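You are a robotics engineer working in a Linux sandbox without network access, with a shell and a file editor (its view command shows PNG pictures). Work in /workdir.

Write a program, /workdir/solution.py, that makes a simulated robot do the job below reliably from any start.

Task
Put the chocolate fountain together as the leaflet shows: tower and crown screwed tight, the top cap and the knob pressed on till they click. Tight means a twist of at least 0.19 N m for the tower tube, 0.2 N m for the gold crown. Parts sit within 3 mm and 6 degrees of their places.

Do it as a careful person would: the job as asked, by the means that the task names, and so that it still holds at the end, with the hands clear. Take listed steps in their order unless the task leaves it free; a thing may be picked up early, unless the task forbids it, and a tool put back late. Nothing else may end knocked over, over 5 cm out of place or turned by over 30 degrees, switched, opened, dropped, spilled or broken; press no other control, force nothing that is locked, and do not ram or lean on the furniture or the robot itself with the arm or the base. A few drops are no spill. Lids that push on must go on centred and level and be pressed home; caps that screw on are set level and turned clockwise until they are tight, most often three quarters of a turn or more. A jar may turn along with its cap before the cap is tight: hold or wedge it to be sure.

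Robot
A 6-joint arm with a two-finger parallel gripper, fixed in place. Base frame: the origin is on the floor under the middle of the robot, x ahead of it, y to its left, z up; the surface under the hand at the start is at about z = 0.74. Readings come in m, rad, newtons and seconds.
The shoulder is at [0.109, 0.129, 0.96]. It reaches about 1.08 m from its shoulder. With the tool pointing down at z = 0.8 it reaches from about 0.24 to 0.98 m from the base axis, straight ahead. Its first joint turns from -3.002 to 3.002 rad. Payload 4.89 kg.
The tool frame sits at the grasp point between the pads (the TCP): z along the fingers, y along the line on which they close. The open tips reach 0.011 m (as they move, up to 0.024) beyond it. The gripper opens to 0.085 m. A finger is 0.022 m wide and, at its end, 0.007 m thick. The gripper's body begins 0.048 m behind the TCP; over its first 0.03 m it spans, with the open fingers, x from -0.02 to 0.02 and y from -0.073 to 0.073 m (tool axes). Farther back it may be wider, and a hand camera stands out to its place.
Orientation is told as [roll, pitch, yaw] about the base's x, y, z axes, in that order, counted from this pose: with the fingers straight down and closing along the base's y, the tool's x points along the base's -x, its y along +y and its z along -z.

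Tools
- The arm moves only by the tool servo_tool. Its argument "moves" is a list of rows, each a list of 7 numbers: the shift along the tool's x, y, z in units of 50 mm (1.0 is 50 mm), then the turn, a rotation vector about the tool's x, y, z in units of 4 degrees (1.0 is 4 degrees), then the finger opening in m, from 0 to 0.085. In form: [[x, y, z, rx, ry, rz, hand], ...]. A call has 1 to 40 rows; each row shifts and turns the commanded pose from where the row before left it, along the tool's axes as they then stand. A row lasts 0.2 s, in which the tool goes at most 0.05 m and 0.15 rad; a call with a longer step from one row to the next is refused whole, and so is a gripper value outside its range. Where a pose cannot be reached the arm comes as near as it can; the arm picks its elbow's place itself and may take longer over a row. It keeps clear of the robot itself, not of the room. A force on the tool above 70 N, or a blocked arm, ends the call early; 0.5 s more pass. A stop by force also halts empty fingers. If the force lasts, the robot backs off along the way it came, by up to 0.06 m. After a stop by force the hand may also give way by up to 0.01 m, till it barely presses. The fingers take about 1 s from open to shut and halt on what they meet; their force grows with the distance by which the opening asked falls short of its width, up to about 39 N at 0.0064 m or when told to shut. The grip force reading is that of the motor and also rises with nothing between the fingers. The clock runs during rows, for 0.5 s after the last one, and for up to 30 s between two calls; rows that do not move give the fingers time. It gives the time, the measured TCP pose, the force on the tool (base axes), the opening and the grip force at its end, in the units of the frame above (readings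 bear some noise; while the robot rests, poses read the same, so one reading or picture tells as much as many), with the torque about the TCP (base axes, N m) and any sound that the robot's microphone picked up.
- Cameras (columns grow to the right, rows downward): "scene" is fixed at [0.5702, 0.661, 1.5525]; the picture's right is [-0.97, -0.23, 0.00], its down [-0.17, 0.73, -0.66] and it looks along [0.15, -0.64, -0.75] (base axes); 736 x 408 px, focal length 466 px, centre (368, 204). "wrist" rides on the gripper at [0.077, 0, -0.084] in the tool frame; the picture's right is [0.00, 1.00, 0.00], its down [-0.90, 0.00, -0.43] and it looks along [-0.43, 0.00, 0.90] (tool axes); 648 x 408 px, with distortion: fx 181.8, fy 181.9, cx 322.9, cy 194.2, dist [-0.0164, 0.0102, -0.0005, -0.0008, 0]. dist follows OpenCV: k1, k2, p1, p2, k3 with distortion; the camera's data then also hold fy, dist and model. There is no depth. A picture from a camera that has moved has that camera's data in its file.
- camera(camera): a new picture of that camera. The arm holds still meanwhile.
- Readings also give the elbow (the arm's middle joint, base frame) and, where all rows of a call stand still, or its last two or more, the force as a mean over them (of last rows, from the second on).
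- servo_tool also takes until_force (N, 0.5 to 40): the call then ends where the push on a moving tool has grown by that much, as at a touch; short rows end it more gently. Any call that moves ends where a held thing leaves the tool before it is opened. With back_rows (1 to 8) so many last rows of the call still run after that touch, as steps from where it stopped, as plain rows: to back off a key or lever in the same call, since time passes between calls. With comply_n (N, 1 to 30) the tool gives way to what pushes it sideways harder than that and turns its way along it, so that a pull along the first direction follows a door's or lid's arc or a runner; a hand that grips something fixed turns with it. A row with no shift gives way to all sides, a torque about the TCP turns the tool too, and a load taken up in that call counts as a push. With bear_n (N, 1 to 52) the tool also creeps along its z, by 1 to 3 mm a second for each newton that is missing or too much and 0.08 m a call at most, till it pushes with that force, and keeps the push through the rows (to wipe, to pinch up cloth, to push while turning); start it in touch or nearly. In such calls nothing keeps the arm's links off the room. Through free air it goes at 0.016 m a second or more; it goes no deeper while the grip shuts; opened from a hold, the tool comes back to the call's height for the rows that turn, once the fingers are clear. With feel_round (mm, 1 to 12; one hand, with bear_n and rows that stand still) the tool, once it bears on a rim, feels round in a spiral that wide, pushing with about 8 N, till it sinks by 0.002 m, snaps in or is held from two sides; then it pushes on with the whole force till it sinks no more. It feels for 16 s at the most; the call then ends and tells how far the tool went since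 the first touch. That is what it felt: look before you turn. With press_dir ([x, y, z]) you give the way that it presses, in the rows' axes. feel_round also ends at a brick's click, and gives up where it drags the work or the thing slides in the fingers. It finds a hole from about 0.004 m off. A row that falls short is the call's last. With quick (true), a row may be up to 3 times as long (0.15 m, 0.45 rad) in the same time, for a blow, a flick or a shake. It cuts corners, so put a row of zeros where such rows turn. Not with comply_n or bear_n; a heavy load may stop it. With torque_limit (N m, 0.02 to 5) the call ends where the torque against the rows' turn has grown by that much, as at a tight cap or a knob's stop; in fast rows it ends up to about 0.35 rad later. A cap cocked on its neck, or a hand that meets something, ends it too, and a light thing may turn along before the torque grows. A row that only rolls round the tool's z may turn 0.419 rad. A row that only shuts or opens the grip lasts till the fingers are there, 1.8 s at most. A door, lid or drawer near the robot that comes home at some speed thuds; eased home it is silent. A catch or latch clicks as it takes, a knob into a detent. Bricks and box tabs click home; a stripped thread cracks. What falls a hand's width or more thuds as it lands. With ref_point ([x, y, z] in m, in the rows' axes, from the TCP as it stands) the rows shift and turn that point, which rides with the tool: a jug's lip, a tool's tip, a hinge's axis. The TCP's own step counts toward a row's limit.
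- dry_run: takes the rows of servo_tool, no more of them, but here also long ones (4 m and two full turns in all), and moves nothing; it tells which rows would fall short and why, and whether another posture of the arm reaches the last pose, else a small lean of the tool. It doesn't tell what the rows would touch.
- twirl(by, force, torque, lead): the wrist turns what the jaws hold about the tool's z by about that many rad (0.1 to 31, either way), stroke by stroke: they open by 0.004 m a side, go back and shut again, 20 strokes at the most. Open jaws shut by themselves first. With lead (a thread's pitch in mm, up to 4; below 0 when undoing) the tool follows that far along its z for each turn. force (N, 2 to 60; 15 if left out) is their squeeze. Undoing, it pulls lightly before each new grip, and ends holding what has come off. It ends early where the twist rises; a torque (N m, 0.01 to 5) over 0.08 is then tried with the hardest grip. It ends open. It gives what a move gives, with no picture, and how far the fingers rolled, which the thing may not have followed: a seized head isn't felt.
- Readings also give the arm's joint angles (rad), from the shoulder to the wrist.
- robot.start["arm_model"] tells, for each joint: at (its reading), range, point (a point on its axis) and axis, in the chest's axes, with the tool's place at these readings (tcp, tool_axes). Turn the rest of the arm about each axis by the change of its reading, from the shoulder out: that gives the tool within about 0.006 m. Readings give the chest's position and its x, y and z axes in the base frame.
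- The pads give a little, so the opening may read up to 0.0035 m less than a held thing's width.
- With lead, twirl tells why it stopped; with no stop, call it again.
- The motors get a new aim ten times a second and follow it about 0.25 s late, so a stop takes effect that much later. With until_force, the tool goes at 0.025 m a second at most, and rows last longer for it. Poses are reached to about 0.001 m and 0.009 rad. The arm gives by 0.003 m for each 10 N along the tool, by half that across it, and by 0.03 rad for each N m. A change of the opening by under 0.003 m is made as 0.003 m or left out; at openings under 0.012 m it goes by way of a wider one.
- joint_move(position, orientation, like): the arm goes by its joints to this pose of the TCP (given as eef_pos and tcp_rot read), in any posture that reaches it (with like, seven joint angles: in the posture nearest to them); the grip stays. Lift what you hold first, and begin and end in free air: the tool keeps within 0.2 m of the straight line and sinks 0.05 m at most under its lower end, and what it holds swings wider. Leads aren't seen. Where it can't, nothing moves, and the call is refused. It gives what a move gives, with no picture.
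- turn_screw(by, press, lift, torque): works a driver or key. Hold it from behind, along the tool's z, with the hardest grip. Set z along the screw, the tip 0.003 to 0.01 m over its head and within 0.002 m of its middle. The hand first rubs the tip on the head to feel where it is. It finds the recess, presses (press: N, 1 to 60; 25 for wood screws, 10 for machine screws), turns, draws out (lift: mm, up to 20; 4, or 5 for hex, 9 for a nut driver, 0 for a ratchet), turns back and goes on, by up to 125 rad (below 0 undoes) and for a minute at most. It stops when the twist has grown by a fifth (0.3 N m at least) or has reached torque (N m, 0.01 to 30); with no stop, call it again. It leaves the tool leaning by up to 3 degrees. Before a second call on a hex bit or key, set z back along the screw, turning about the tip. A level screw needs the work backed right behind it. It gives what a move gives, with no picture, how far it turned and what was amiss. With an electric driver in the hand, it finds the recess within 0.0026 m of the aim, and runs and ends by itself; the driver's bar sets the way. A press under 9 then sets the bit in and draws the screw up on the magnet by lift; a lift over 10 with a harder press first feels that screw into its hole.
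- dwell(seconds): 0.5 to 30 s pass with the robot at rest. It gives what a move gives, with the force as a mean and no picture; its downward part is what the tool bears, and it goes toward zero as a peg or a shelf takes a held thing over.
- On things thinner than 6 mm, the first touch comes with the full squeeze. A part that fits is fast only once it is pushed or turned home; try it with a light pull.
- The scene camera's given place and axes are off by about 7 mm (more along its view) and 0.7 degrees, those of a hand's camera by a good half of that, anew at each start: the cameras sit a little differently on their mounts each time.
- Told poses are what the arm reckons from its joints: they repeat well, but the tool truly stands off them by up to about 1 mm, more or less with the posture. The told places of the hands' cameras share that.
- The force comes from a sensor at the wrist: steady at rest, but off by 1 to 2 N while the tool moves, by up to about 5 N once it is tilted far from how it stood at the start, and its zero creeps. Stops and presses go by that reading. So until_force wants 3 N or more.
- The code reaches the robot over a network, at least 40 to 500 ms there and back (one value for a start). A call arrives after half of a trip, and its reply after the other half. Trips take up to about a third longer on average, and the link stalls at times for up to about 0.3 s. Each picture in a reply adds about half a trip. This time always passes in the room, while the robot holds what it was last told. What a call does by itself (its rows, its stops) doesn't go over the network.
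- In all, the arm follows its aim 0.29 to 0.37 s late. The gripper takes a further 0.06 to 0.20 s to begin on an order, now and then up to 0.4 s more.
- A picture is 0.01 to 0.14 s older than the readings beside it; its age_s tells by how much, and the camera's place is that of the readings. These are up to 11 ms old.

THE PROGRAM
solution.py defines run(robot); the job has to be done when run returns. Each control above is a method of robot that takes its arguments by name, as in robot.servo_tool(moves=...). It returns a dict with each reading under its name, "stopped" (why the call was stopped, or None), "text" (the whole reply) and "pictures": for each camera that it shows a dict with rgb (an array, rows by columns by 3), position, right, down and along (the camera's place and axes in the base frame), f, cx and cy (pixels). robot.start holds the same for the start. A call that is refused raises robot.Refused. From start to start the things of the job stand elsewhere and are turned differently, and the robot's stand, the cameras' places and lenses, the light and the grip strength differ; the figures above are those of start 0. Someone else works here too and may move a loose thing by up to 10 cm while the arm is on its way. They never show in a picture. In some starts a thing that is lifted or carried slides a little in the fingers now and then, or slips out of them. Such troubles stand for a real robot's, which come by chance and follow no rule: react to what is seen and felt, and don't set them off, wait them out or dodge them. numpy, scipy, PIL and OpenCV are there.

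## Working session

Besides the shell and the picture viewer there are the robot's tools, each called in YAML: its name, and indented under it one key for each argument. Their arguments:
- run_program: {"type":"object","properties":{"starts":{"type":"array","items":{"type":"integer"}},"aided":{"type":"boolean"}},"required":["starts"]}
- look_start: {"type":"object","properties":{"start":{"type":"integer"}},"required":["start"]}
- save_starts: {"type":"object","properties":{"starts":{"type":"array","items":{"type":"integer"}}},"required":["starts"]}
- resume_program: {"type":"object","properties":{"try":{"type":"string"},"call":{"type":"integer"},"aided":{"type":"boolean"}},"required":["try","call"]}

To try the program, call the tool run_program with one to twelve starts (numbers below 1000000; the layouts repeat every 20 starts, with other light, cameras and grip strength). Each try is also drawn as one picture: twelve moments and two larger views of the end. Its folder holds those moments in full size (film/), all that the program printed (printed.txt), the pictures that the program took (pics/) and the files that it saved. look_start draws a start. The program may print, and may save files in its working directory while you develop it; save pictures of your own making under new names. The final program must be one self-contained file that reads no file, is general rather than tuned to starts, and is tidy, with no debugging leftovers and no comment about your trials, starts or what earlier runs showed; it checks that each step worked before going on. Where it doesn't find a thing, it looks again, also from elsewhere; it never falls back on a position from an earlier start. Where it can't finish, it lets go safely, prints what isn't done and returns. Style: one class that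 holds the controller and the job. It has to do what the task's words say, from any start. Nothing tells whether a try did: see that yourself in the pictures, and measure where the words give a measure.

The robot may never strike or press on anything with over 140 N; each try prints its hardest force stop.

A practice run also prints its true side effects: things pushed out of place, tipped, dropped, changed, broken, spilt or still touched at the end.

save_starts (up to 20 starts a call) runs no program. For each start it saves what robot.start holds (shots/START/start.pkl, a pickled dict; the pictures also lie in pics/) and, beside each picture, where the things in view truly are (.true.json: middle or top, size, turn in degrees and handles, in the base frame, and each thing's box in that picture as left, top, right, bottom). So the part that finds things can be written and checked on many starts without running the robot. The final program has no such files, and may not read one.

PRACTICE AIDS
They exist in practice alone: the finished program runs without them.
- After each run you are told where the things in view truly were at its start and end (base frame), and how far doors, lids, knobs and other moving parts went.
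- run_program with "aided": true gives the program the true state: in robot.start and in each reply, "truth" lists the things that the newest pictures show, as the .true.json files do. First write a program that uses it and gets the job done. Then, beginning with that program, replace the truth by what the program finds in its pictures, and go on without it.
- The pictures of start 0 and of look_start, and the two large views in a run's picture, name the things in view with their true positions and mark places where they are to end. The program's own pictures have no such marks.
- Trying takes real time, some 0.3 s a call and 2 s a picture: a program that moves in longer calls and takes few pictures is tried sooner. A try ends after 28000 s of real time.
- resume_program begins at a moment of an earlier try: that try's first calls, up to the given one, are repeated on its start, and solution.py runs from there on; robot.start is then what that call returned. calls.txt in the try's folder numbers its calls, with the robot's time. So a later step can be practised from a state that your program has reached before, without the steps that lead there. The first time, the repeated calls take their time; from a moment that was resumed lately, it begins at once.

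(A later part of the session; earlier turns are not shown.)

```bash
cd /workdir && sed -n 1400,1810p dev/fountain.py
```

```text
        if parks and not any(np.isfinite(self.placings(name, hold)[2]).any() for hold in holds):
            return []
        rests, found = self.rests(name) if parks else None, []
        for pick in self.picks(name, holds):
            if len(found) > 20 and pick.cost > min(plan.cost for plan in found):
                break
            found += filter(None, [self.destination(name, pick, rests)])
        return sorted(found, key=lambda plan: plan.cost)

    def plans(self, name):
        """The easiest ways to handle a part: at once, by way of the table, after making room, or with less margin."""
        for slack in (0, 0.004, 0.008):
            self.slack = slack
            found = self.options(name) or self.options(name, awkward=True) or self.options(name, True, parks=True)
            if not found and not slack and self.make_room(name):
                found = self.options(name, awkward=True) or self.options(name, True, parks=True)
            if found:
                return found
        raise Unfinished(f'the {name} is out of reach')

    # ------------------------------------------------------------------ making room

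    def group(self, name):
        """The names of the things that move with the leaflet or the bowl."""
        return BASE + self.done if name == 'bowl' else [name]

    def displace(self, name, shift):
        """Notes a shift of the leaflet or the bowl."""
        for member in self.group(name):
            self.things[member].pos = self.things[member].pos + shift

    def slides(self, name, shift):
        """Whether the leaflet or the bowl can go along a shift without meeting anything."""
        bodies = [self.things[member] for member in self.group(name)]
        points = np.vstack([surface(body) for body in self.things.values()
                            if not any(body is member for member in bodies)])
        swept = points - np.linspace(0.1, 1, 20)[:, None, None] * shift
        return all(distance(body, swept).min() > min(0.01, distance(body, points).min() - 0.002) for body in bodies)

    def pinch(self, name, shift):
        """The TCP pose at which to take the top edge of the leaflet or the bowl for a shift; None if there is none."""
        body = self.things[name]
        frames = np.repeat(body.rot @ (SIDES if name == 'bowl' else SIDES[:1]), 2, 0)
        pos = body.pos + frames @ EDGES[name]
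        rot = frames @ about('y', 28 * DEG) @ about('z', np.resize([90, -90], len(frames)) * DEG) @ DOWNWARD
        path, gaps = np.array([pos - STANDOFF * rot[..., 2], pos]), 1.0
        for share in (0, 0.5, 1):
            self.displace(name, share * shift)
            gaps = np.minimum(gaps, self.room(path + share * shift, rot, hand_balls(NIP), [name]).min(0))
            self.displace(name, -share * shift)
        cost = self.strain(self.inverse(pos, rot), gaps, 0.015) + np.abs(rot[..., 0] @ unit(shift))
        best = np.where(gaps > 0.003, cost, np.inf).argmin()
        return (pos[best], rot[best]) if gaps[best] > 0.003 else None

    def tow(self, name, goal):
        """Slides the leaflet or the bowl over the table to a place; tells whether it got there."""
        measure = self.follow_base if name == 'bowl' else self.follow_leaflet
        for _ in range(3):
            measure()
            shift = (goal - self.things[name].pos) * [1, 1, 0]
            if np.linalg.norm(shift) < 0.012:
                return True
            pose = self.slides(name, shift) and self.pinch(name, shift)
            if not pose or not self.travel(self.inverse(pose[0] - STANDOFF * pose[1][:, 2], pose[1]), NIP):
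                break
            if self.move(*pose, until_force=5):
                self.grip(0)
                if 0.0015 < self.width < 0.012:
                    self.move(self.pos + shift, until_force=35)
                    self.displace(name, (self.pos - pose[0]) * [1, 1, 0])
            self.note('TOW %s by %s of %s w %.4f F %s' % (name, (self.pos - pose[0]).round(3), shift.round(3), self.width, self.force))
            self.grip(NIP)
            self.move(self.pos - STANDOFF * self.rot[:, 2], step=0.02)
        return False

    def helps(self, name, goals):
        """Whether a part could be put on with the leaflet or the bowl at other places."""
        shifts = {other: goal - self.things[other].pos for other, goal in goals.items()}
        possible = True
        for other, shift in shifts.items():
            possible = possible and (shift[2] > 1 or self.slides(other, shift) and self.pinch(other, shift))
            self.displace(other, shift)
        possible = possible and self.options(name)
        for other, shift in shifts.items():
            self.displace(other, -shift)
        return bool(possible)

    def make_room(self, name):
        """Slides the leaflet aside, or draws the base nearer, if that brings a part and its place within reach."""
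        leaflet, toward = self.things['leaflet'], unit((self.shoulder - self.homes['bowl']) * [1, 1, 0])
        asides = [{'leaflet': self.homes['leaflet'] + leaflet.rot @ [x, way * y, 0]}
                  for y in (0, 0.12, 0.22, 0.32) for x in (0, -0.05) for way in (1, -1)]
        for nearer in [{}] + [{'bowl': self.homes['bowl'] + way * toward} for way in (0.04, 0.08, 0.11)]:
            if self.helps(name, {'leaflet': leaflet.pos + 2 * UP, **nearer}):
                for goals in ({**aside, **nearer} for aside in [{}] + asides):
                    if self.helps(name, goals):
                        return all(self.tow(other, goal) for other, goal in goals.items())
        return False

    def put_back(self):
        """Returns the base and the leaflet to where they stood."""
        for name, home in reversed(self.homes.items()):
            if np.linalg.norm(home - self.things[name].pos) > 0.02 and not self.tow(name, home):
                print(f'The {name} is not back in its place.')

    # ------------------------------------------------------------------ taking and leaving

    def pick_up(self, name):
        """Takes a part that has just been measured. Returns the plan, or None if the part isn't in the hand."""
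        def pose():
            turned = self.things[name].rot @ SIDES[plan.side]
            return self.things[name].pos + turned @ plan.hold.pos, turned @ plan.hold.rot

        known = self.things[name]
        if name == 'auger' and np.linalg.norm(known.pos - self.things['auger peg'].pos) < 0.008:
            known.rot = self.things['tier board'].rot.copy()
        for plan in self.plans(name)[:8]:
            pos, rot = pose()
            if self.travel(self.inverse(pos - STANDOFF * rot[:, 2], rot), plan.opening):
                break
            self.mishaps.append((pos, rot))
        else:
            return None
        self.plan = plan
        seen = self.look()
        body = self.fit(known, known.views + [seen], [0.003, 0.003, 0.003, 0.05, 0.05, 1e-4], (2, 1.5, 1.2, 1.2))
        self.note('standoff %.2f of %.2f' % (self.score(body, [seen]), known.score))
        if self.score(body, [seen]) < 0.3 * known.score:
            self.mishaps.append((pos, rot))
            return None
        known.pos, known.rot = body.pos, known.rot if name == 'auger' and known.rot[2, 2] > 0.9999 else body.rot
        pos, rot = pose()
        self.move(pos - 0.025 * rot[:, 2], rot)
        if self.move(pos, rot, until_force=5):
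            self.settle(pos, rot)
            self.grip(0)
            if abs(self.width - plan.hold.width + 0.0015) < 0.005:
                self.held = thing(known.kind, -plan.hold.pos @ plan.hold.rot, (SIDES[plan.side] @ plan.hold.rot).T)
                del self.things[name]
                if self.move(self.pos + plan.lift, step=0.02, until_force=15):
                    return plan
                self.things[name] = known
                self.move(pos, until_force=7)
            self.held = None
            self.grip(plan.opening)
        self.mishaps.append((pos, rot))
        self.move(pos - STANDOFF * rot[:, 2], step=0.02)
        return None

    def in_hand(self):
        """The held part in the base frame."""
        return thing(self.held.kind, self.pos + self.rot @ self.held.pos, self.rot @ self.held.rot)

    def measure_held(self, seen):
        """Finds how the part sits between the fingers, and returns the score of that pose."""
        known, reaches = self.in_hand(), (2.5, 2, 1.5, 1.2)
        long = known.kind in PEGS
        kept = self.fit(known, [seen], [0.001, 0.0003, 0.001, 0.01 if long else 0.004, 0.04, 0.004], reaches, self.rot)
        angles = np.arange(-24, 25, 1.5 if long else 4) * DEG
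        slips = np.array(list(product(np.arange(-9, 10, 1.5) * MM, np.arange(-8, 41 if long else 23, 2) * MM, angles)))
        ways = np.cross(known.rot[:, 2], self.rot[:, 1]), -known.rot[:, 2]
        pinch, twist = self.pos + 0.01 * self.rot[:, 2], turn(slips[:, 2:] * self.rot[:, 1])
        pos, rot = pinch + twist @ (known.pos - pinch) + slips[:, :2] @ ways, twist @ known.rot
        chances = np.exp(-np.square(slips / [0.02, 0.06 if long else 0.04, 30 * DEG]).sum(1))
        straight = max(np.flatnonzero(~slips[:, ::2].any(1)),
                       key=lambda k: self.score(thing(known.kind, pos[k], rot[k]), [seen]) * chances[k])
        body, bar = kept, 1.15 * kept.score
        for k in (straight, (self.sweep(known.kind, [seen], pos, rot, 0.7) * chances).argmax()):
            spread = [0.003, 0.0003, 0.003, 0.01, 0.04 if k == straight else 0.1, 0.004]
            slid = self.fit(thing(known.kind, pos[k], rot[k]), [seen], spread, reaches, self.rot)
            if slid.score * chances[k] > bar:
                body, bar = slid, slid.score * chances[k]
        self.note('kept %.2f %s slid %.2f x%.2f %s' % (kept.score, self.err(kept), body.score, bar / body.score if body is not kept else 0, self.err(body)))
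        self.held = thing(body.kind, (body.pos - self.pos) @ self.rot, self.rot.T @ body.rot)
        return body.score

    def let_go(self, name=None):
        """Opens the fingers and draws back; a held part is noted where it is left."""
        if self.held:
            self.things[name], self.held = self.in_hand(), None
        self.grip(self.width + 0.011)
        self.move(self.pos - STANDOFF * self.rot[:, 2], step=0.02)

    def park(self, name, plan):
        """Sets the held part down on the table."""
        if not plan.parks:
            del plan.hold.options
            plan = self.destination(name, plan, self.rests(name))
        if plan and self.travel(plan.above):
            self.measure_held(self.look())
            body = self.in_hand()
            if body.rot[2, 2] > 0.9:
                self.move(self.pos, upright(body.rot) @ self.held.rot.T)
        self.set_down(name)

    def set_down(self, name):
        """Lowers the held part till it touches and leaves it there."""
        self.move(self.pos + (self.table - self.pos[2]) * UP, step=0.02, until_force=5)
        self.let_go(name)

    def lose(self, name):
        """Notes that a part has slipped out, and where it is likely to be."""
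        body, self.held = self.in_hand(), None
        self.things[name] = body
        if self.threaded(name):
            body.pos = self.seat(name)
        else:
            landing = body.rot if name in PEGS else upright(body.rot)
            pos, rot = self.resting(body.kind, middle(body)[None], landing[None])
            self.things[name] = thing(body.kind, pos[0], rot[0])
        self.opening = OPEN if self.gaps(self.joints, hand_balls(OPEN), [name]) > 0.005 else 0.0
        self.send(np.zeros((5, 6)))

    # ------------------------------------------------------------------ putting on

    def lower(self, name, fall):
        """Feels the held part down onto its place; tells whether it went on."""
        spec, level = PARTS[name], upright(self.in_hand().rot)
        if name == 'auger':
            off = heading(self.things['control box'].rot.T @ level)
            level = about('z', -((off + np.pi / 4) % (np.pi / 2) - np.pi / 4)) @ level
        rot = level @ self.held.rot.T
        goal = self.seat(name) + fall * UP - rot @ self.held.pos
        self.settle(np.append(goal[:2], self.pos[2]), rot)
        for poke in POKES:
            if poke.any():
                self.move(self.pos + 0.003 * UP, rot)
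                self.move(np.append(goal[:2] + poke, self.pos[2]), rot)
            beyond = np.append(goal[:2] + poke, goal[2] - (0 if fall else 0.005))
            for force in (7, 12):
                through = self.move(beyond, rot, step=0.02, until_force=force)
                short = self.pos[2] - goal[2]
                if short > 0.002 or poke.any() or short < -0.002: self.note(f'{name} short {short / MM:.1f} poke {(poke / MM).round(1)}')
                if through or short < 0.003:
                    return True
                if name == 'auger' and short < 0.0135:
                    return self.key(goal[2])
                if short + fall > spec.caught:
                    break
            else:
                return True
        return False

    def key(self, height):
        """Twists the auger in its socket until it sinks onto the drive, and the TCP to that height."""
        foot, rot = self.in_hand().pos, self.rot
        arm = self.pos - foot
        for angle in np.append(np.arange(7, 50, 7), -np.arange(7, 50, 7)) * DEG:
            pos, axes = foot + about('z', angle) @ arm, about('z', angle) @ rot
            if self.room(pos + 0.002 * UP, axes, hand_balls(self.width)) > 0.002:
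                self.move(self.pos + (pos[2] + 0.0015 - self.pos[2]) * UP)
                self.move(pos + 0.0015 * UP, axes)
                self.move(np.append(pos[:2], height - 0.003), axes, step=0.02, until_force=7)
                self.note(f'key {angle / DEG:.0f} short {(self.pos[2] - height) / MM:.1f}')
                if self.pos[2] - height < 0.003:
                    return True
        return False

    def press(self):
        """Pushes down till something clicks; tells whether it did."""
        for force in (15, 25, 35):
            self.move(self.pos - 0.012 * UP, step=0.002, until_force=force)
            if self.clicked:
                return True
            self.move(self.pos + 0.003 * UP)
        return False

    def put_on(self, name, plan):
        """Carries the held part to its place and leaves it there; tells whether that worked."""
        for attempt in range(2):
            if not self.travel(plan.above):
                break
            seen = self.look()
            if self.measure_held(seen) < 0.8 * PARTS[name].sure and name not in self.regripped:
                self.regripped.add(name)
                break
            if attempt or not self.base_stands(seen):
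                self.follow_base()
                del plan.hold.options
                plan = self.destination(name, plan) or plan
                if not self.travel(plan.above):
                    break
            hover, self.clicked = self.pos[2], False
            if self.lower(name, plan.fall) and (name not in PRESSED or self.press()):
                self.let_go(name)
                body = self.things[name]
                body.pos, body.rot = np.append(self.seat(name)[:2], body.pos[2] - plan.fall), upright(body.rot)
                return True
            self.move(np.append(self.pos[:2], hover), step=0.02)
        self.park(name, plan)
        return False

    def tighten(self, zero):
        """Turns the gripped part on in small steps while it resists; tells whether it came tight."""
        twists = []
        while self.joints[5] < 2.95 and len(twists) < 20:
            self.send(np.array([[0, 0, 0, 0, 0, 0.035]]))
            twists.append(self.torque[2] - zero)
            if twists[-1] > TIGHT or len(twists) > 3 and min(twists[-4:]) > 0.85 * TIGHT:
                self.note('twists %s' % np.round(twists, 2))
                return True
            if len(twists) > 5 and twists[-1] < 0.08:
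                break
        return False

    def screw(self, name):
        """Turns a part clockwise from above; tells whether it sank along its thread and came tight."""
        body, (radius, low, _) = self.things[name], PARTS[name].grips[0]
        pos, first = body.pos + (low + finger_tip(2 * radius)) * UP, body.pos[2]
        q = self.inverse(pos + STANDOFF * UP, DOWNWARD)
        q[5] = -2.9
        if not self.allowed(q) or not self.travel(q, 2 * radius + 0.016):
            raise Unfinished(f'the {name} is out of reach')
        rot, tight = self.forward(q).rot, False
        self.move(pos, rot, until_force=5)
        for _ in range(6):
            self.settle(pos, rot)
            self.send(np.zeros((2, 6)))
            zero = self.torque[2]
            self.grip(0)
            if abs(self.width - 2 * radius) > 0.006:
                break
            while self.joints[5] < 2.6 and not tight:
                count = min(int((2.8 - self.joints[5]) / 0.14), 14)
                rows = np.tile([0, 0, PITCH * 0.14 / (2 * np.pi), 0, 0, 0.14], (count, 1))
                free = self.send(rows, torque_limit=0.1) and self.torque[2] - zero < 0.1
                tight = not free and self.tighten(zero)
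            body.pos[2] += self.pos[2] - pos[2]
            pos[2] = self.pos[2]
            if tight:
                break
            self.grip(2 * radius + 0.012)
            self.send(np.tile([0, 0, 0, 0, 0, (-2.9 - self.joints[5]) / 16], (16, 1)))
        self.let_go()
        self.note('screwed %s by %.1f' % (tight, (first - body.pos[2]) / MM))
        return tight

    def confirm(self, name):
        """Looks from the side whether a part is on, and as low as it should be; notes where it seems to be."""
        kind, goal, views = PARTS[name].kind, self.seat(name) - SINK.get(name, 0) * UP, []
        rises = np.arange(-0.002, PARTS[name].mouth - PARTS[name].seat + 0.01, 0.001)
        spins = SIDES[::4] if name == 'auger' else SIDES[:1]
        for _ in range(2):
            seen = self.peer(goal + SHAPES[kind].middle, 0.19, views, skip=PARTS, slant=50 * DEG)
            if not seen:
                break
            views.append(seen)
            scores = np.array([max(self.score(thing(kind, goal + rise * UP, spin), [seen]) for spin in spins)
                               for rise in rises])
            low, higher = scores[:6].max(), scores[6:].max()
            self.note('confirm %.2f at %.0f, high %.2f at %.0f' % (low, rises[scores[:6].argmax()] / MM, higher, rises[6 + scores[6:].argmax()] / MM))
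            high = higher > (1.1 * low if name == 'auger' else 1.3 * low + 0.1)
            self.things[name].pos = goal + high * rises[scores.argmax()] * UP
            if low > 0.18 and not high:
                return True
        return not views

    def assemble(self, name):
        """Puts one part on, trying again where something goes wrong."""
        self.mishaps = []
        for _ in range(8):
            try:
                self.slack = 0.0
                if name == 'knob':
                    self.find_pin()
                self.locate(name)
                low = self.things[name].pos[2] < self.seat(name)[2] + 0.003
                on = low and self.threaded(name) and name not in PRESSED
                if not on:
                    plan = self.pick_up(name)
                    if plan and plan.parks:
                        self.park(name, plan)
                    elif plan:
                        on = self.put_on(name, plan)
                if on and (name not in SCREWED or self.screw(name)) and self.confirm(name):
                    self.done.append(name)
                    return
            except Slipped:
                self.lose(name)
        raise Unfinished(f'the {name} would not go on')

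    def withdraw(self):
        """Leaves what is still in the hand, puts back what was slid aside and takes the hand clear."""
        self.slack = 0.0
        if self.held:
            with suppress(Slipped):
                self.set_down(self.held.kind)
            self.held = None
        self.put_back()
        if self.done:
            self.peer(self.seat('large tier'), 0.38, skip=self.things)

    def work(self):
        """The whole job."""
        try:
            self.survey()
            for name in PARTS:
                self.assemble(name)
        except (Unfinished, self.robot.Refused) as reason:
            missing = ', '.join(name for name in PARTS if name not in self.done)
            print(f'Stopped: {reason}. Not put on: {missing}.')
        with suppress(self.robot.Refused):
            self.withdraw()


def run(robot):
    Fountain(robot).work()
```

```bash
cd /workdir && cat dev/harness.py && cat dev/stub.py && cat dev/scan.py && cat dev/insp.py && cat dev/off.py && cat /tmp/t50.py
```

```text
import sys,pickle,time,traceback; sys.path.insert(0,'/workdir/dev')
from fountain import *
KIND={'auger':'auger','tower tube':'tube','pierced guard ring':'guard','large fountain tier':'large tier','middle fountain tier':'middle tier','small fountain tier':'small tier','black spacer':'spacer','gold crown':'crown','white top cap':'cap','red knob':'knob'}
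SKIP=('time_s','eef_pos','tcp_rot','contact_force','torque','gripper_width','gripper_force','joint angles','elbow','chest position','chest axes',"joints allow a turn about the tool's z of")
class Dev(Fountain):
    n=0; verbose=False; truth=None; tag='survey'; calls=0
    def read(s,reply):
        super().read(reply); s.calls+=1
        if reply.get('truth'): s.truth=reply['truth']
        if s.verbose or (reply.get('stopped') and 'as much as was asked' not in reply['stopped'] and 'amount asked' not in reply['stopped']) or 'heard' in reply.get('text','') or 'leant' in reply.get('text','') or 'out of reach' in reply.get('text',''): s.show('>')
    def note(s,t):
        with open('log.txt','a') as f: f.write('%4.0f %s\n'%(s.reply['time_s'],t))
    def show(s,tag=''):
        o=s.reply; extra=[l[:110] for l in o['text'].split('\n') if l.split(':')[0] not in SKIP and not l.startswith(('hardest','stops so'))]+([str(s.joints)] if 'leant' in o['text'] else [])
        s.note('%s %s p%s F%s w%s %s'%(tag,s.tag,o['eef_pos'],o['contact_force'],o['gripper_width'],extra))
    def err(s,b):
        T=[t for t in s.truth or [] if KIND.get(t['name'])==b.kind]
        if not T: return '?'
        t=min(T,key=lambda t:np.linalg.norm(middle(b)-t['centre']))
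        return 'err %s tilt %.1f/%d'%(((middle(b)-t['centre'])*1e3).round(1),angle_between(b.rot[:,2],UP)/DEG,t['tilt'])
    def view(s,picture,on_hand):
        seen=super().view(picture,on_hand); seen.n=s.n
        pic=dict(picture); rgb=pic.pop('rgb')
        cv2.imwrite('v%03d.png'%s.n,rgb[:,:,::-1])
        pickle.dump(dict(pic=pic,on_hand=on_hand,pos=s.pos,rot=s.rot,width=s.width,joints=s.joints,truth=s.reply.get('truth'),tag=s.tag,mount=s.mount.copy(),balance=s.balance,time=s.reply['time_s'],done=list(s.done),table=s.table,
            things={k:(b.kind,b.pos,b.rot) for k,b in s.things.items()},held=s.held and (s.held.kind,s.held.pos,s.held.rot)),open('v%03d.pkl'%s.n,'wb'))
        s.n+=1
        return seen
    def load(s):
        import os; n=int(os.getcwd().split('start')[-1])%20
        st=pickle.load(open(f'/workdir/dev/st{n}.pkl','rb')); s.mount=st['mount']; s.balance=st['balance']
        s.things={k:thing(*b) for k,b in st['things'].items()}; s.table=s.floor=s.things['bowl'].pos[2]; s.homes={n:s.things[n].pos.copy() for n in EDGES}
    def restore(s,f):
        D=pickle.load(open('/workdir/runs/'+f+'.pkl','rb')); s.mount=D['mount']; s.balance=D['balance']; s.done=D['done']; s.table=s.floor=D['table']
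        s.things={k:thing(*b) for k,b in D['things'].items()}; s.homes={n:s.things[n].pos.copy() for n in EDGES}
        for k in PARTS:
            if k in s.things: s.things[k].merit=0.5
        s.held=D['held'] and thing(*D['held']); s.opening=0.0 if s.held else min(s.width,OPEN); s.n=200
    def survey(s):
        super().survey(); s.note('SURVEY table %.4f mount %s '%(s.table,(s.mount*1e3).round(1))+'; '.join('%s %.2f %s'%(n,s.things[n].merit,s.err(s.things[n])) for n in PARTS))
    def inspect(s,name,guess):
        s.tag='locate '+name; b=super().inspect(name,guess)
        s.note('%s v%d inspect S%.2f trust %.2f %s'%(name.upper(),s.n-1,b.score,b.trust,s.err(b))); return b
    def pick_up(s,name):
        s.tag='pick '+name; s.plan=None; p=super().pick_up(name); q=s.plan
        s.note(('picked' if p else 'NOT PICKED')+(' lean %.0f w %.4f fall %.0f c%.1f%s slack %g'%(q.hold.lean/DEG,s.width,q.fall*1e3,q.cost,' PARKS'*q.parks,s.slack) if q else '')); s.tag='carry '+name; return p
    def put_on(s,name,plan):
        r=super().put_on(name,plan)
        if not r: s.note('NOT PUT ON')
        return r
    def park(s,name,plan):
        s.note('PARK '+name); super().park(name,plan)
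    def lose(s,name):
        s.note('SLIPPED %s at %s'%(name,((middle(s.in_hand())-s.things['bowl'].pos)@s.things['control box'].rot*1e3).round())); print('slipped',name); super().lose(name)
    def confirm(s,name):
        s.tag='confirm '+name; r=super().confirm(name)
        if not r: s.note('NOT CONFIRMED')
        return r
    def travel(s,goal,opening=None):
        r=super().travel(goal,opening)
        if not r: s.note('TRAVEL FAILED '+s.tag)
        return r
def run(robot):
    F=Dev(robot)
    try: F.work()
    except Exception: F.note(traceback.format_exc()); print(traceback.format_exc()[-400:])
    print('done',len(F.done),'t',F.reply['time_s'])
import sys; sys.path.insert(0,'/workdir/dev')
from harness import run
import sys,re,glob
for d in sorted(sum((glob.glob('/workdir/runs/'+p+'*') for p in sys.argv[1:]),[])):
    print('==',d.split('/')[-1]); cur=''
    for l in open(d+'/log.txt'):
        l=l.rstrip(); t=l[5:]
        m=re.match(r'([A-Z ]+) v\d+ inspect S(\S+) trust (\S+) err \[(.*)\]',t)
        if m:
            cur=m[1].lower(); e=max(abs(float(x)) for x in m[4].split())
            if (float(m[3])>=1 and e>1.5) or (float(m[3])<1.2 and e<4): print(l)
            continue
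        m=re.match(r'standoff (\S+) of (\S+)',t)
        if m:
            if float(m[1])<0.5*float(m[2]): print(l,cur)
            continue
        m=re.match(r'picked lean (\S+) w \S+ fall (\S+) c(\S+)( PARKS)? slack (\S+)',t)
        if m:
            if float(m[2])>30 or float(m[3])>6 or m[4] or float(m[5]): print(l,cur)
            continue
        m=re.match(r'kept (\S+) err \[(.*?)\] tilt (\S+)/(\d+) slid (\S+) x(\S+) err \[(.*?)\] tilt (\S+)/',t)
        if m:
            slid=float(m[6])>0; e=max(abs(float(x)) for x in m[7 if slid else 2].split())
            if e>1.6 or slid or abs(float(m[8 if slid else 3])-float(m[4]))>3: print(l,cur)
            continue
        m=re.match(r'bowl (\S+) n (\d+) moved \[(.*)\]',t)
        if m:
            if int(m[2])>=60 and (float(m[1])<0.25 or max(abs(float(x)) for x in m[3].split()[:2])>2): print(l,cur)
            continue
        m=re.match(r'confirm (\S+) at (\S+), high (\S+)',t)
        if m:
            if float(m[3])>1.15*float(m[1]) or float(m[1])<0.15: print(l,cur)
            continue
        m=re.match(r'screwed True by (\S+)',t)
        if m:
            if not 4<float(m[1])<6.5: print(l,cur)
            continue
        m=re.match(r'twists \[(.*)\]',t)
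        if m:
            if not 0.26<float(m[1].split()[-1])<0.4: print(l,cur)
            continue
        m=re.match(r'pin (\S+)',t)
        if m:
            if float(m[1])<0.45: print(l)
            continue
        if t.startswith('SURVEY'):
            for p in t.split('; '):
                m=re.search(r'([a-z ]+) (\d\.\d\d) err \[(.*)\]',p)
                if m and max(abs(float(x)) for x in m[3].split())>4: print('  survey',m[1],m[2],m[3])
            continue
        if t.startswith('scene bowl') or ('heard' in t and 'snap' in t) or re.match(r'key \S+ short',t): continue
        print(l[:170])
# replay inspections; cache fitted poses with their truth
import sys,re; sys.path.insert(0,'/workdir/dev')
from off import *
def listing(pats):
    for d in sorted(sum((glob.glob('/workdir/runs/'+p+'*') for p in pats),[])):
        if not os.path.exists(d+'/log.txt'): continue
        for l in open(d+'/log.txt'):
            m=re.match(r'([A-Z ]+) v(\d+) inspect S(\S+) trust (\S+)',l[5:])
            if m: yield d,m[1].lower(),int(m[2]),float(m[4])
def load(d,n):
    F=Fountain(Fake(int(d.split('start')[1]))); V=[loadview(F,d+'/v%03d.pkl'%k,False) for k in (n-1,n)]
    D=V[1].D; F.balance=D['balance']; F.table=F.floor=D['table']; F.done=D['done']; F.things={k:thing(*b) for k,b in D['things'].items()}
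    return F,V
if __name__=='__main__':
    out=[]; part_,of=map(int,sys.argv[2:4])
    for i,(d,name,n,trust) in enumerate(listing(sys.argv[1].split(','))):
        if i%of!=part_ or trust<0.6: continue
        F,V=load(d,n); guess=F.things[name]
        fits=[guess]+F.search(name,V,middle(guess),(0.018,0.018),PARTS[name].tilts,[])[:1]
        b=max((F.polish(b,V) for b in fits),key=lambda b:b.merit)
        T=[t for v in V for t in v.truth or [] if KIND.get(t['name'])==b.kind]; e=999; tl=0
        if T:
            t=min(T,key=lambda t:np.linalg.norm(middle(b)-t['centre'])); e=np.linalg.norm(middle(b)-t['centre'])*1e3; tl=t['tilt']
        out.append((d,name,n,b.pos,b.rot,e,tl))
    pickle.dump(out,open('/tmp/insp_%s_%d.pkl'%(sys.argv[4],part_),'wb'))
import sys,pickle,time; sys.path.insert(0,'/workdir/dev')
from fountain import *
import fountain
from truth import *
class Fake:
    def __init__(s,st): s.start=pickle.load(open(f'/workdir/shots/{st%20}/start.pkl','rb'))
def true_axis(s):
    b=named(truth(s),'fountain base')[0]; y=np.radians(b['yaw']+90)
    return np.array([b['centre'][0]+0.03*np.cos(y),b['centre'][1]+0.03*np.sin(y),0.74]),y
def draw(F,seen,bodies,k=2,box=None,col=(0,0,255),mask=False):
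    im=np.clip(seen.rgb[:,:,::-1],0,255).astype('u1').copy()
    if mask: im[seen.free==0]=im[seen.free==0]//2+np.array([60,0,0],'u1')
    x0,y0,x1,y1=box or (0,0,im.shape[1],im.shape[0])
    im=cv2.warpAffine(im,np.array([[k,0,-k*x0],[0,k,-k*y0]],float),(int((x1-x0)*k),int((y1-y0)*k)),flags=cv2.INTER_CUBIC)
    for b in bodies:
        P,T=F.outline(b,seen); px,vis=F.project(seen,P)
        for q in px[vis]: cv2.circle(im,(int((q.real-x0)*k*16),int((q.imag-y0)*k*16)),14,col,-1,cv2.LINE_AA,4)
    return im
def crop(F,seen,b,size=None,out=240,others=(),show=True):
    c=b.pos+b.rot@b.shape.middle; px=F.project(seen,c[None])[0][0]
    if size is None: size=2.6*b.shape.reach*seen.lens[0,0]/max(((c-F.eye(seen)[0])@F.eye(seen)[1])[2],0.03)
    return cv2.resize(draw(F,seen,[b,*others] if show else [],out/size,(px.real-size/2,px.imag-size/2,px.real+size/2,px.imag+size/2)),(out,out))
def sheet(ims,cols,out='/tmp/v/a.png'):
    ims=list(ims)
    while len(ims)%cols: ims.append(ims[0]*0)
    cv2.imwrite(out,np.vstack([np.hstack(ims[i:i+cols]) for i in range(0,len(ims),cols)]))
def label(im,t): cv2.putText(im,str(t),(3,13),0,0.45,(0,0,0),3); cv2.putText(im,str(t),(3,13),0,0.45,(0,255,0),1); return im
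import glob,os
KIND={'auger':'auger','tower tube':'tube','pierced guard ring':'guard','large fountain tier':'large tier','middle fountain tier':'middle tier','small fountain tier':'small tier','black spacer':'spacer','gold crown':'crown','white top cap':'cap','red knob':'knob'}
def rundir(s,pre='01[456]'): return sorted(glob.glob(f'/workdir/runs/{pre}_start{s}'))[-1]
def loadview(F,f,keep_mount=True):
    D=pickle.load(open(f,'rb')); F.pos,F.rot,F.width=D['pos'],D['rot'],D['width']
    if not keep_mount: F.mount=D['mount']
    v=F.view(dict(D['pic'],rgb=cv2.imread(f[:-3]+'png')[:,:,::-1]),D['on_hand']); v.tag=D['tag']; v.truth=D['truth']; v.D=D; v.n=int(f[-7:-4]); return v
def loadrun(F,d,tags=None):
    out=[]
    for f in sorted(glob.glob(d+'/v*.pkl')):
        if tags is None or pickle.load(open(f,'rb'))['tag'].split()[0] in tags: out.append(loadview(F,f))
    return out
def yawof(b): return np.degrees(np.arctan2(b.rot[1,0],b.rot[0,0]))
def wrap(a): return (a+180)%360-180
def setup(s,tags=('scene','cal','over')):
    F=Fountain(Fake(s)); st=pickle.load(open(f'/tmp/st{s}.pkl','rb')); F.mount=st['mount']; F.balance=st['balance']
    F.things={k:thing(*b) for k,b in st['things'].items()}
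    return F,loadrun(F,rundir(s),tags)
def closeviews(s,V):
    G={}
    for v in V:
        if v.tag.startswith('close'): G.setdefault(v.tag,[]).append(v)
    for tag,W in G.items():
        w=tag.split(); k=' '.join(w[1:-2]); xy=np.array(w[-2:],float)
        t=[t for t in truth(s) if KIND.get(t['name'])==k and np.allclose(t['centre'][:2],xy,atol=1e-3)][0]
        now=[u for u in W[-1].truth if u['name']==t['name'] and np.allclose(u['centre'],t['centre'],atol=2e-3)]
        if now: yield k,t,W
def rhmap(F,b,views,rs,hs):
    a=np.arange(48)*np.pi/24; R,H=np.meshgrid(rs,hs)
    P=np.stack([R[...,None]*np.cos(a),R[...,None]*np.sin(a),H[...,None]+0*a],-1)*MM@b.rot.T+b.pos; T=np.c_[-np.sin(a),np.cos(a),0*a]@b.rot.T
    out=0
    for v in views:
        px,vis,n=F.project(v,P,T+0*P); px=px.reshape(-1,48); n=n.reshape(-1,48)*0.5
        g=lambda p:cv2.remap(v.rgb,p.real.astype('f4'),p.imag.astype('f4'),cv2.INTER_CUBIC)
        d=np.linalg.norm(g(px+n)-g(px-n),axis=2); out=out+(np.sqrt(d)*vis.reshape(-1,48)).mean(1).reshape(R.shape)
    return out
def cached(s,F=None):
    F=F or Fountain(Fake(s)); st=pickle.load(open(f'/workdir/dev/st{s}.pkl','rb')); F.mount=st['mount']; F.balance=st['balance']
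    F.things={k:thing(*b) for k,b in st['things'].items()}; F.table=F.floor=F.things['bowl'].pos[2]; F.homes={n:F.things[n].pos.copy() for n in EDGES}
    return F
import sys,resource,faulthandler; faulthandler.enable(); sys.path.insert(0,'/workdir/dev')
from off import *
d='/workdir/runs/'+sys.argv[1]; F=Fountain(Fake(int(d.split('start')[1])))
D=pickle.load(open(d+'/v013.pkl','rb')); F.mount=D['mount']; F.balance=D['balance']
V=[loadview(F,d+'/v%03d.pkl'%i) for i in range(1,14)]
F.things={k:thing(*b) for k,b in D['things'].items()}
F.find_base=lambda:V[:5]; F.overview=lambda:V[5:]; F.note=print
for n in ('fit_leaflet','spot_board','take_stock','search'):
    def wrap(f,n=n):
        def g(*a,**k):
            t=time.time(); c=time.process_time(); r=f(*a,**k); print(n,a[0] if isinstance(a[0],str) else '','%.1f %.1f'%(time.time()-t,time.process_time()-c),resource.getrusage(0).ru_maxrss//1024,flush=True); return r
        return g
    setattr(F,n,wrap(getattr(F,n)))
F.survey()
```

```bash
cd /workdir && python3 dev/scan.py 046 | head -120; head -60 runs/046_start157/printed.txt | cut -c1-260
```

```text
== 046_start152
  92 kept -0.05 err [-6.6 -9.4 21.2] tilt 0.8/6 slid 0.28 x0.79 err [-0.3  4.1 12.6] tilt 15.1/6 auger
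  95 auger short 23.1 poke [0. 0.]
  98 auger short 23.5 poke [1.6 0. ]
 102 auger short 23.3 poke [0.8 1.4]
 105 auger short 23.3 poke [-0.8  1.4]
 108 auger short 23.1 poke [-1.6  0. ]
 112 auger short 23.1 poke [-0.8 -1.4]
 115 auger short 23.2 poke [ 0.8 -1.4]
 118 auger short 23.2 poke [3.2 0. ]
 121 auger short 23.4 poke [2.8 1.6]
 125 auger short 26.1 poke [1.6 2.8]
 128 auger short 26.1 poke [0.  3.2]
 131 auger short 25.9 poke [-1.6  2.8]
 134 auger short 25.9 poke [-2.8  1.6]
 138 auger short 25.9 poke [-3.2  0. ]
 141 auger short 25.6 poke [-2.8 -1.6]
 144 auger short 25.4 poke [-1.6 -2.8]
 147 auger short 25.7 poke [-0.  -3.2]
 151 auger short 25.9 poke [ 1.6 -2.8]
 154 auger short 25.9 poke [ 2.8 -1.6]
 157 auger short 26.0 poke [4.8 0. ]
 160 auger short 26.1 poke [4.4 1.8]
 164 auger short 26.2 poke [3.4 3.4]
 167 auger short 26.2 poke [1.8 4.4]
 170 auger short 26.0 poke [0.  4.8]
 174 auger short 26.3 poke [-1.8  4.4]
 177 auger short 25.9 poke [-3.4  3.4]
 180 auger short 26.1 poke [-4.4  1.8]
 183 auger short 26.0 poke [-4.8  0. ]
 186 auger short 25.8 poke [-4.4 -1.8]
 190 auger short 25.3 poke [-3.4 -3.4]
 193 auger short 25.2 poke [-1.8 -4.4]
 196 auger short 25.5 poke [-0.  -4.8]
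 200 auger short 25.7 poke [ 1.8 -4.4]
 203 auger short 25.7 poke [ 3.4 -3.4]
 206 auger short 25.9 poke [ 4.4 -1.8]
 209 kept -0.08 err [ -6.6 -16.3   9.7] tilt 14.7/22 slid 0.22 x0.90 err [-1.3 -4.1  4.4] tilt 23.5/22 auger
 209 PARK auger
 214 kept 0.32 err [ 0.1 -3.4  4.1] tilt 23.0/21 slid 0.37 x1.00 err [ 0.1 -2.6  1.9] tilt 22.9/21 auger
 220 NOT PUT ON
 247 auger short 11.5 poke [0. 0.]
 261 TUBE v26 inspect S0.59 trust 1.26 err [4.2 1.  0.2] tilt 3.1/0
 437 kept 0.39 err [ 0.8 -0.2  4.6] tilt 0.1/1 slid 0.66 x0.94 err [-0.9 -0.5 -0.5] tilt 1.3/1 large tier
 775 kept 0.21 err [-0.5  1.4  4.9] tilt 0.7/10 slid 0.47 x0.95 err [0.3 0.9 1.1] tilt 9.7/10 knob
== 046_start153
 624 pin 0.38 [ 0.2 -0.6 -2.2]
== 046_start154
 620 > carry cap p[0.4415, -0.7164, 1.0582] F[-0.3, -0.8, 0.6] w0.0 ['heard: thud', 'stopped in row 13: the held thing left the tool; the commanded pose is now the measur
 620 SLIPPED cap at [-14. -91. 294.]
== 046_start155
 138 kept 0.37 err [-0.2  4.5 -0.3] tilt 0.7/4 slid 0.54 x0.98 err [-0.5  0.9 -0.3] tilt 3.3/4 tube
 372 FOLLOW LEAFLET 0.25 [-41.6 -36.8   1.6]
 375 > pick middle tier p[0.1151, -0.4864, 1.0751] F[0.4, -0.6, -0.5] w0.0219 ["out of reach, approached as far as the arm can: row 9 (row 9: the arm would meet the robot
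 375 TRAVEL FAILED pick middle tier
 389 picked lean -38 w 0.0429 fall 0 c3.8 slack 0.004 middle tier
 672 PARK knob
 686 NOT PUT ON
== 046_start156
 109 auger short 11.0 poke [0. 0.]
 283 screwed True by 6.9 tube
 312 > carry guard p[0.7276, -0.1189, 1.0443] F[-0.3, 0.2, 0.4] w0.0 ['heard: thud', 'stopped in row 11: the held thing left the tool; the commanded pose is now the measu
 312 SLIPPED guard at [-34. 122. 288.]
 768 screwed True by 3.9 crown
 859 knob short -2.2 poke [0. 0.]
== 046_start157
  survey guard 0.67 -225.9 -244.     2.8
  survey crown 0.07 225.1 243.4  -5.8
  79 AUGER v15 inspect S0.47 trust 1.67 err [ 0.1 -0.3 -1.7] tilt 0.3/0
 118 TUBE v20 inspect S0.34 trust 0.78 err [ 0.6  0.4 -0.5] tilt 90.0/90
 258 GUARD v27 inspect S0.50 trust 1.11 err [-224.8 -245.     9. ] tilt 29.7/0
 266 standoff 0.22 of 0.50 guard
 275 > pick guard p[0.3293, -0.707, 0.7908] F[-0.3, 0.1, 0.7] w0.0132 ['mean force: [-0.92, -0.09, 4.82]', 'stopped in row 1: the held thing left the tool; the commanded 
 278 NOT PICKED lean -45 w 0.0760 fall 0 c1.3 slack 0
 284 GUARD v30 inspect S0.47 trust 1.04 err [-218.5 -224.2    4.4] tilt 20.4/0
 290 standoff 0.12 of 0.47 guard
 290 NOT PICKED lean -45 w 0.0760 fall 0 c1.2 slack 0
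 297 GUARD v33 inspect S0.54 trust 1.19 err [-218.9 -225.7    4.1] tilt 10.1/0
 320 kept 0.43 err [ -99.8 -132.7  244.2] tilt 0.6/0 slid 0.43 x0.00 err [ -99.8 -132.7  244.2] tilt 0.6/0 guard
 325 guard short 177.8 poke [0. 0.]
 329 guard short 176.9 poke [1.6 0. ]
 332 guard short 176.1 poke [0.8 1.4]
 336 guard short 174.4 poke [-0.8  1.4]
 340 guard short 172.3 poke [-1.6  0. ]
 344 guard short 167.1 poke [-0.8 -1.4]
 347 guard short 167.3 poke [ 0.8 -1.4]
 351 guard short 167.6 poke [3.2 0. ]
 355 guard short 167.6 poke [2.8 1.6]
 358 guard short 165.4 poke [1.6 2.8]
 362 guard short 170.2 poke [0.  3.2]
 366 guard short 167.0 poke [-1.6  2.8]
 369 guard short 166.4 poke [-2.8  1.6]
 373 guard short 165.5 poke [-3.2  0. ]
 377 guard short 164.3 poke [-2.8 -1.6]
 380 guard short 167.7 poke [-1.6 -2.8]
 384 guard short 168.9 poke [-0.  -3.2]
 387 guard short 165.9 poke [ 1.6 -2.8]
 391 guard short 165.7 poke [ 2.8 -1.6]
 394 guard short 166.6 poke [4.8 0. ]
 398 guard short 168.7 poke [4.4 1.8]
 402 guard short 169.5 poke [3.4 3.4]
 405 guard short 169.0 poke [1.8 4.4]
 409 guard short 168.2 poke [0.  4.8]
 413 guard short 167.4 poke [-1.8  4.4]
 416 guard short 167.3 poke [-3.4  3.4]
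 420 guard short 166.6 poke [-4.4  1.8]
 424 guard short 161.9 poke [-4.8  0. ]
 427 guard short 164.8 poke [-4.4 -1.8]
 431 guard short 159.2 poke [-3.4 -3.4]
 435 guard short 162.9 poke [-1.8 -4.4]
 438 guard short 161.2 poke [-0.  -4.8]
 442 guard short 160.9 poke [ 1.8 -4.4]
 446 guard short 159.0 poke [ 3.4 -3.4]
 449 guard short 160.7 poke [ 4.4 -1.8]
 452 kept -0.01 err [ -99.4 -134.2  242.9] tilt 1.4/0 slid 0.58 x0.75 err [-101.2 -133.1  230.2] tilt 10.7/0 guard
 465 FOLLOW BASE 0.62 [-0.  -0.7  0. ]
 472 guard short 141.5 poke [0. 0.]
 476 guard short 139.9 poke [1.6 0. ]
 480 guard short 139.7 poke [0.8 1.4]
 483 guard short 140.2 poke [-0.8  1.4]
slipped guard
slipped guard
Stopped: the guard was not found. Not put on: guard, large tier, lower spacer, middle tier, upper spacer, small tier, crown, cap, knob.
done 2 t 1141.2Traceback (most recent call last):
  File "/workdir/dev/scan.py", line 9, in <module>
    if (float(m[3])>=1 and e>1.5) or (float(m[3])<1.2 and e<4): print(l)
                                                                ~~~~~^^^
BrokenPipeError: [Errno 32] Broken pipe
```

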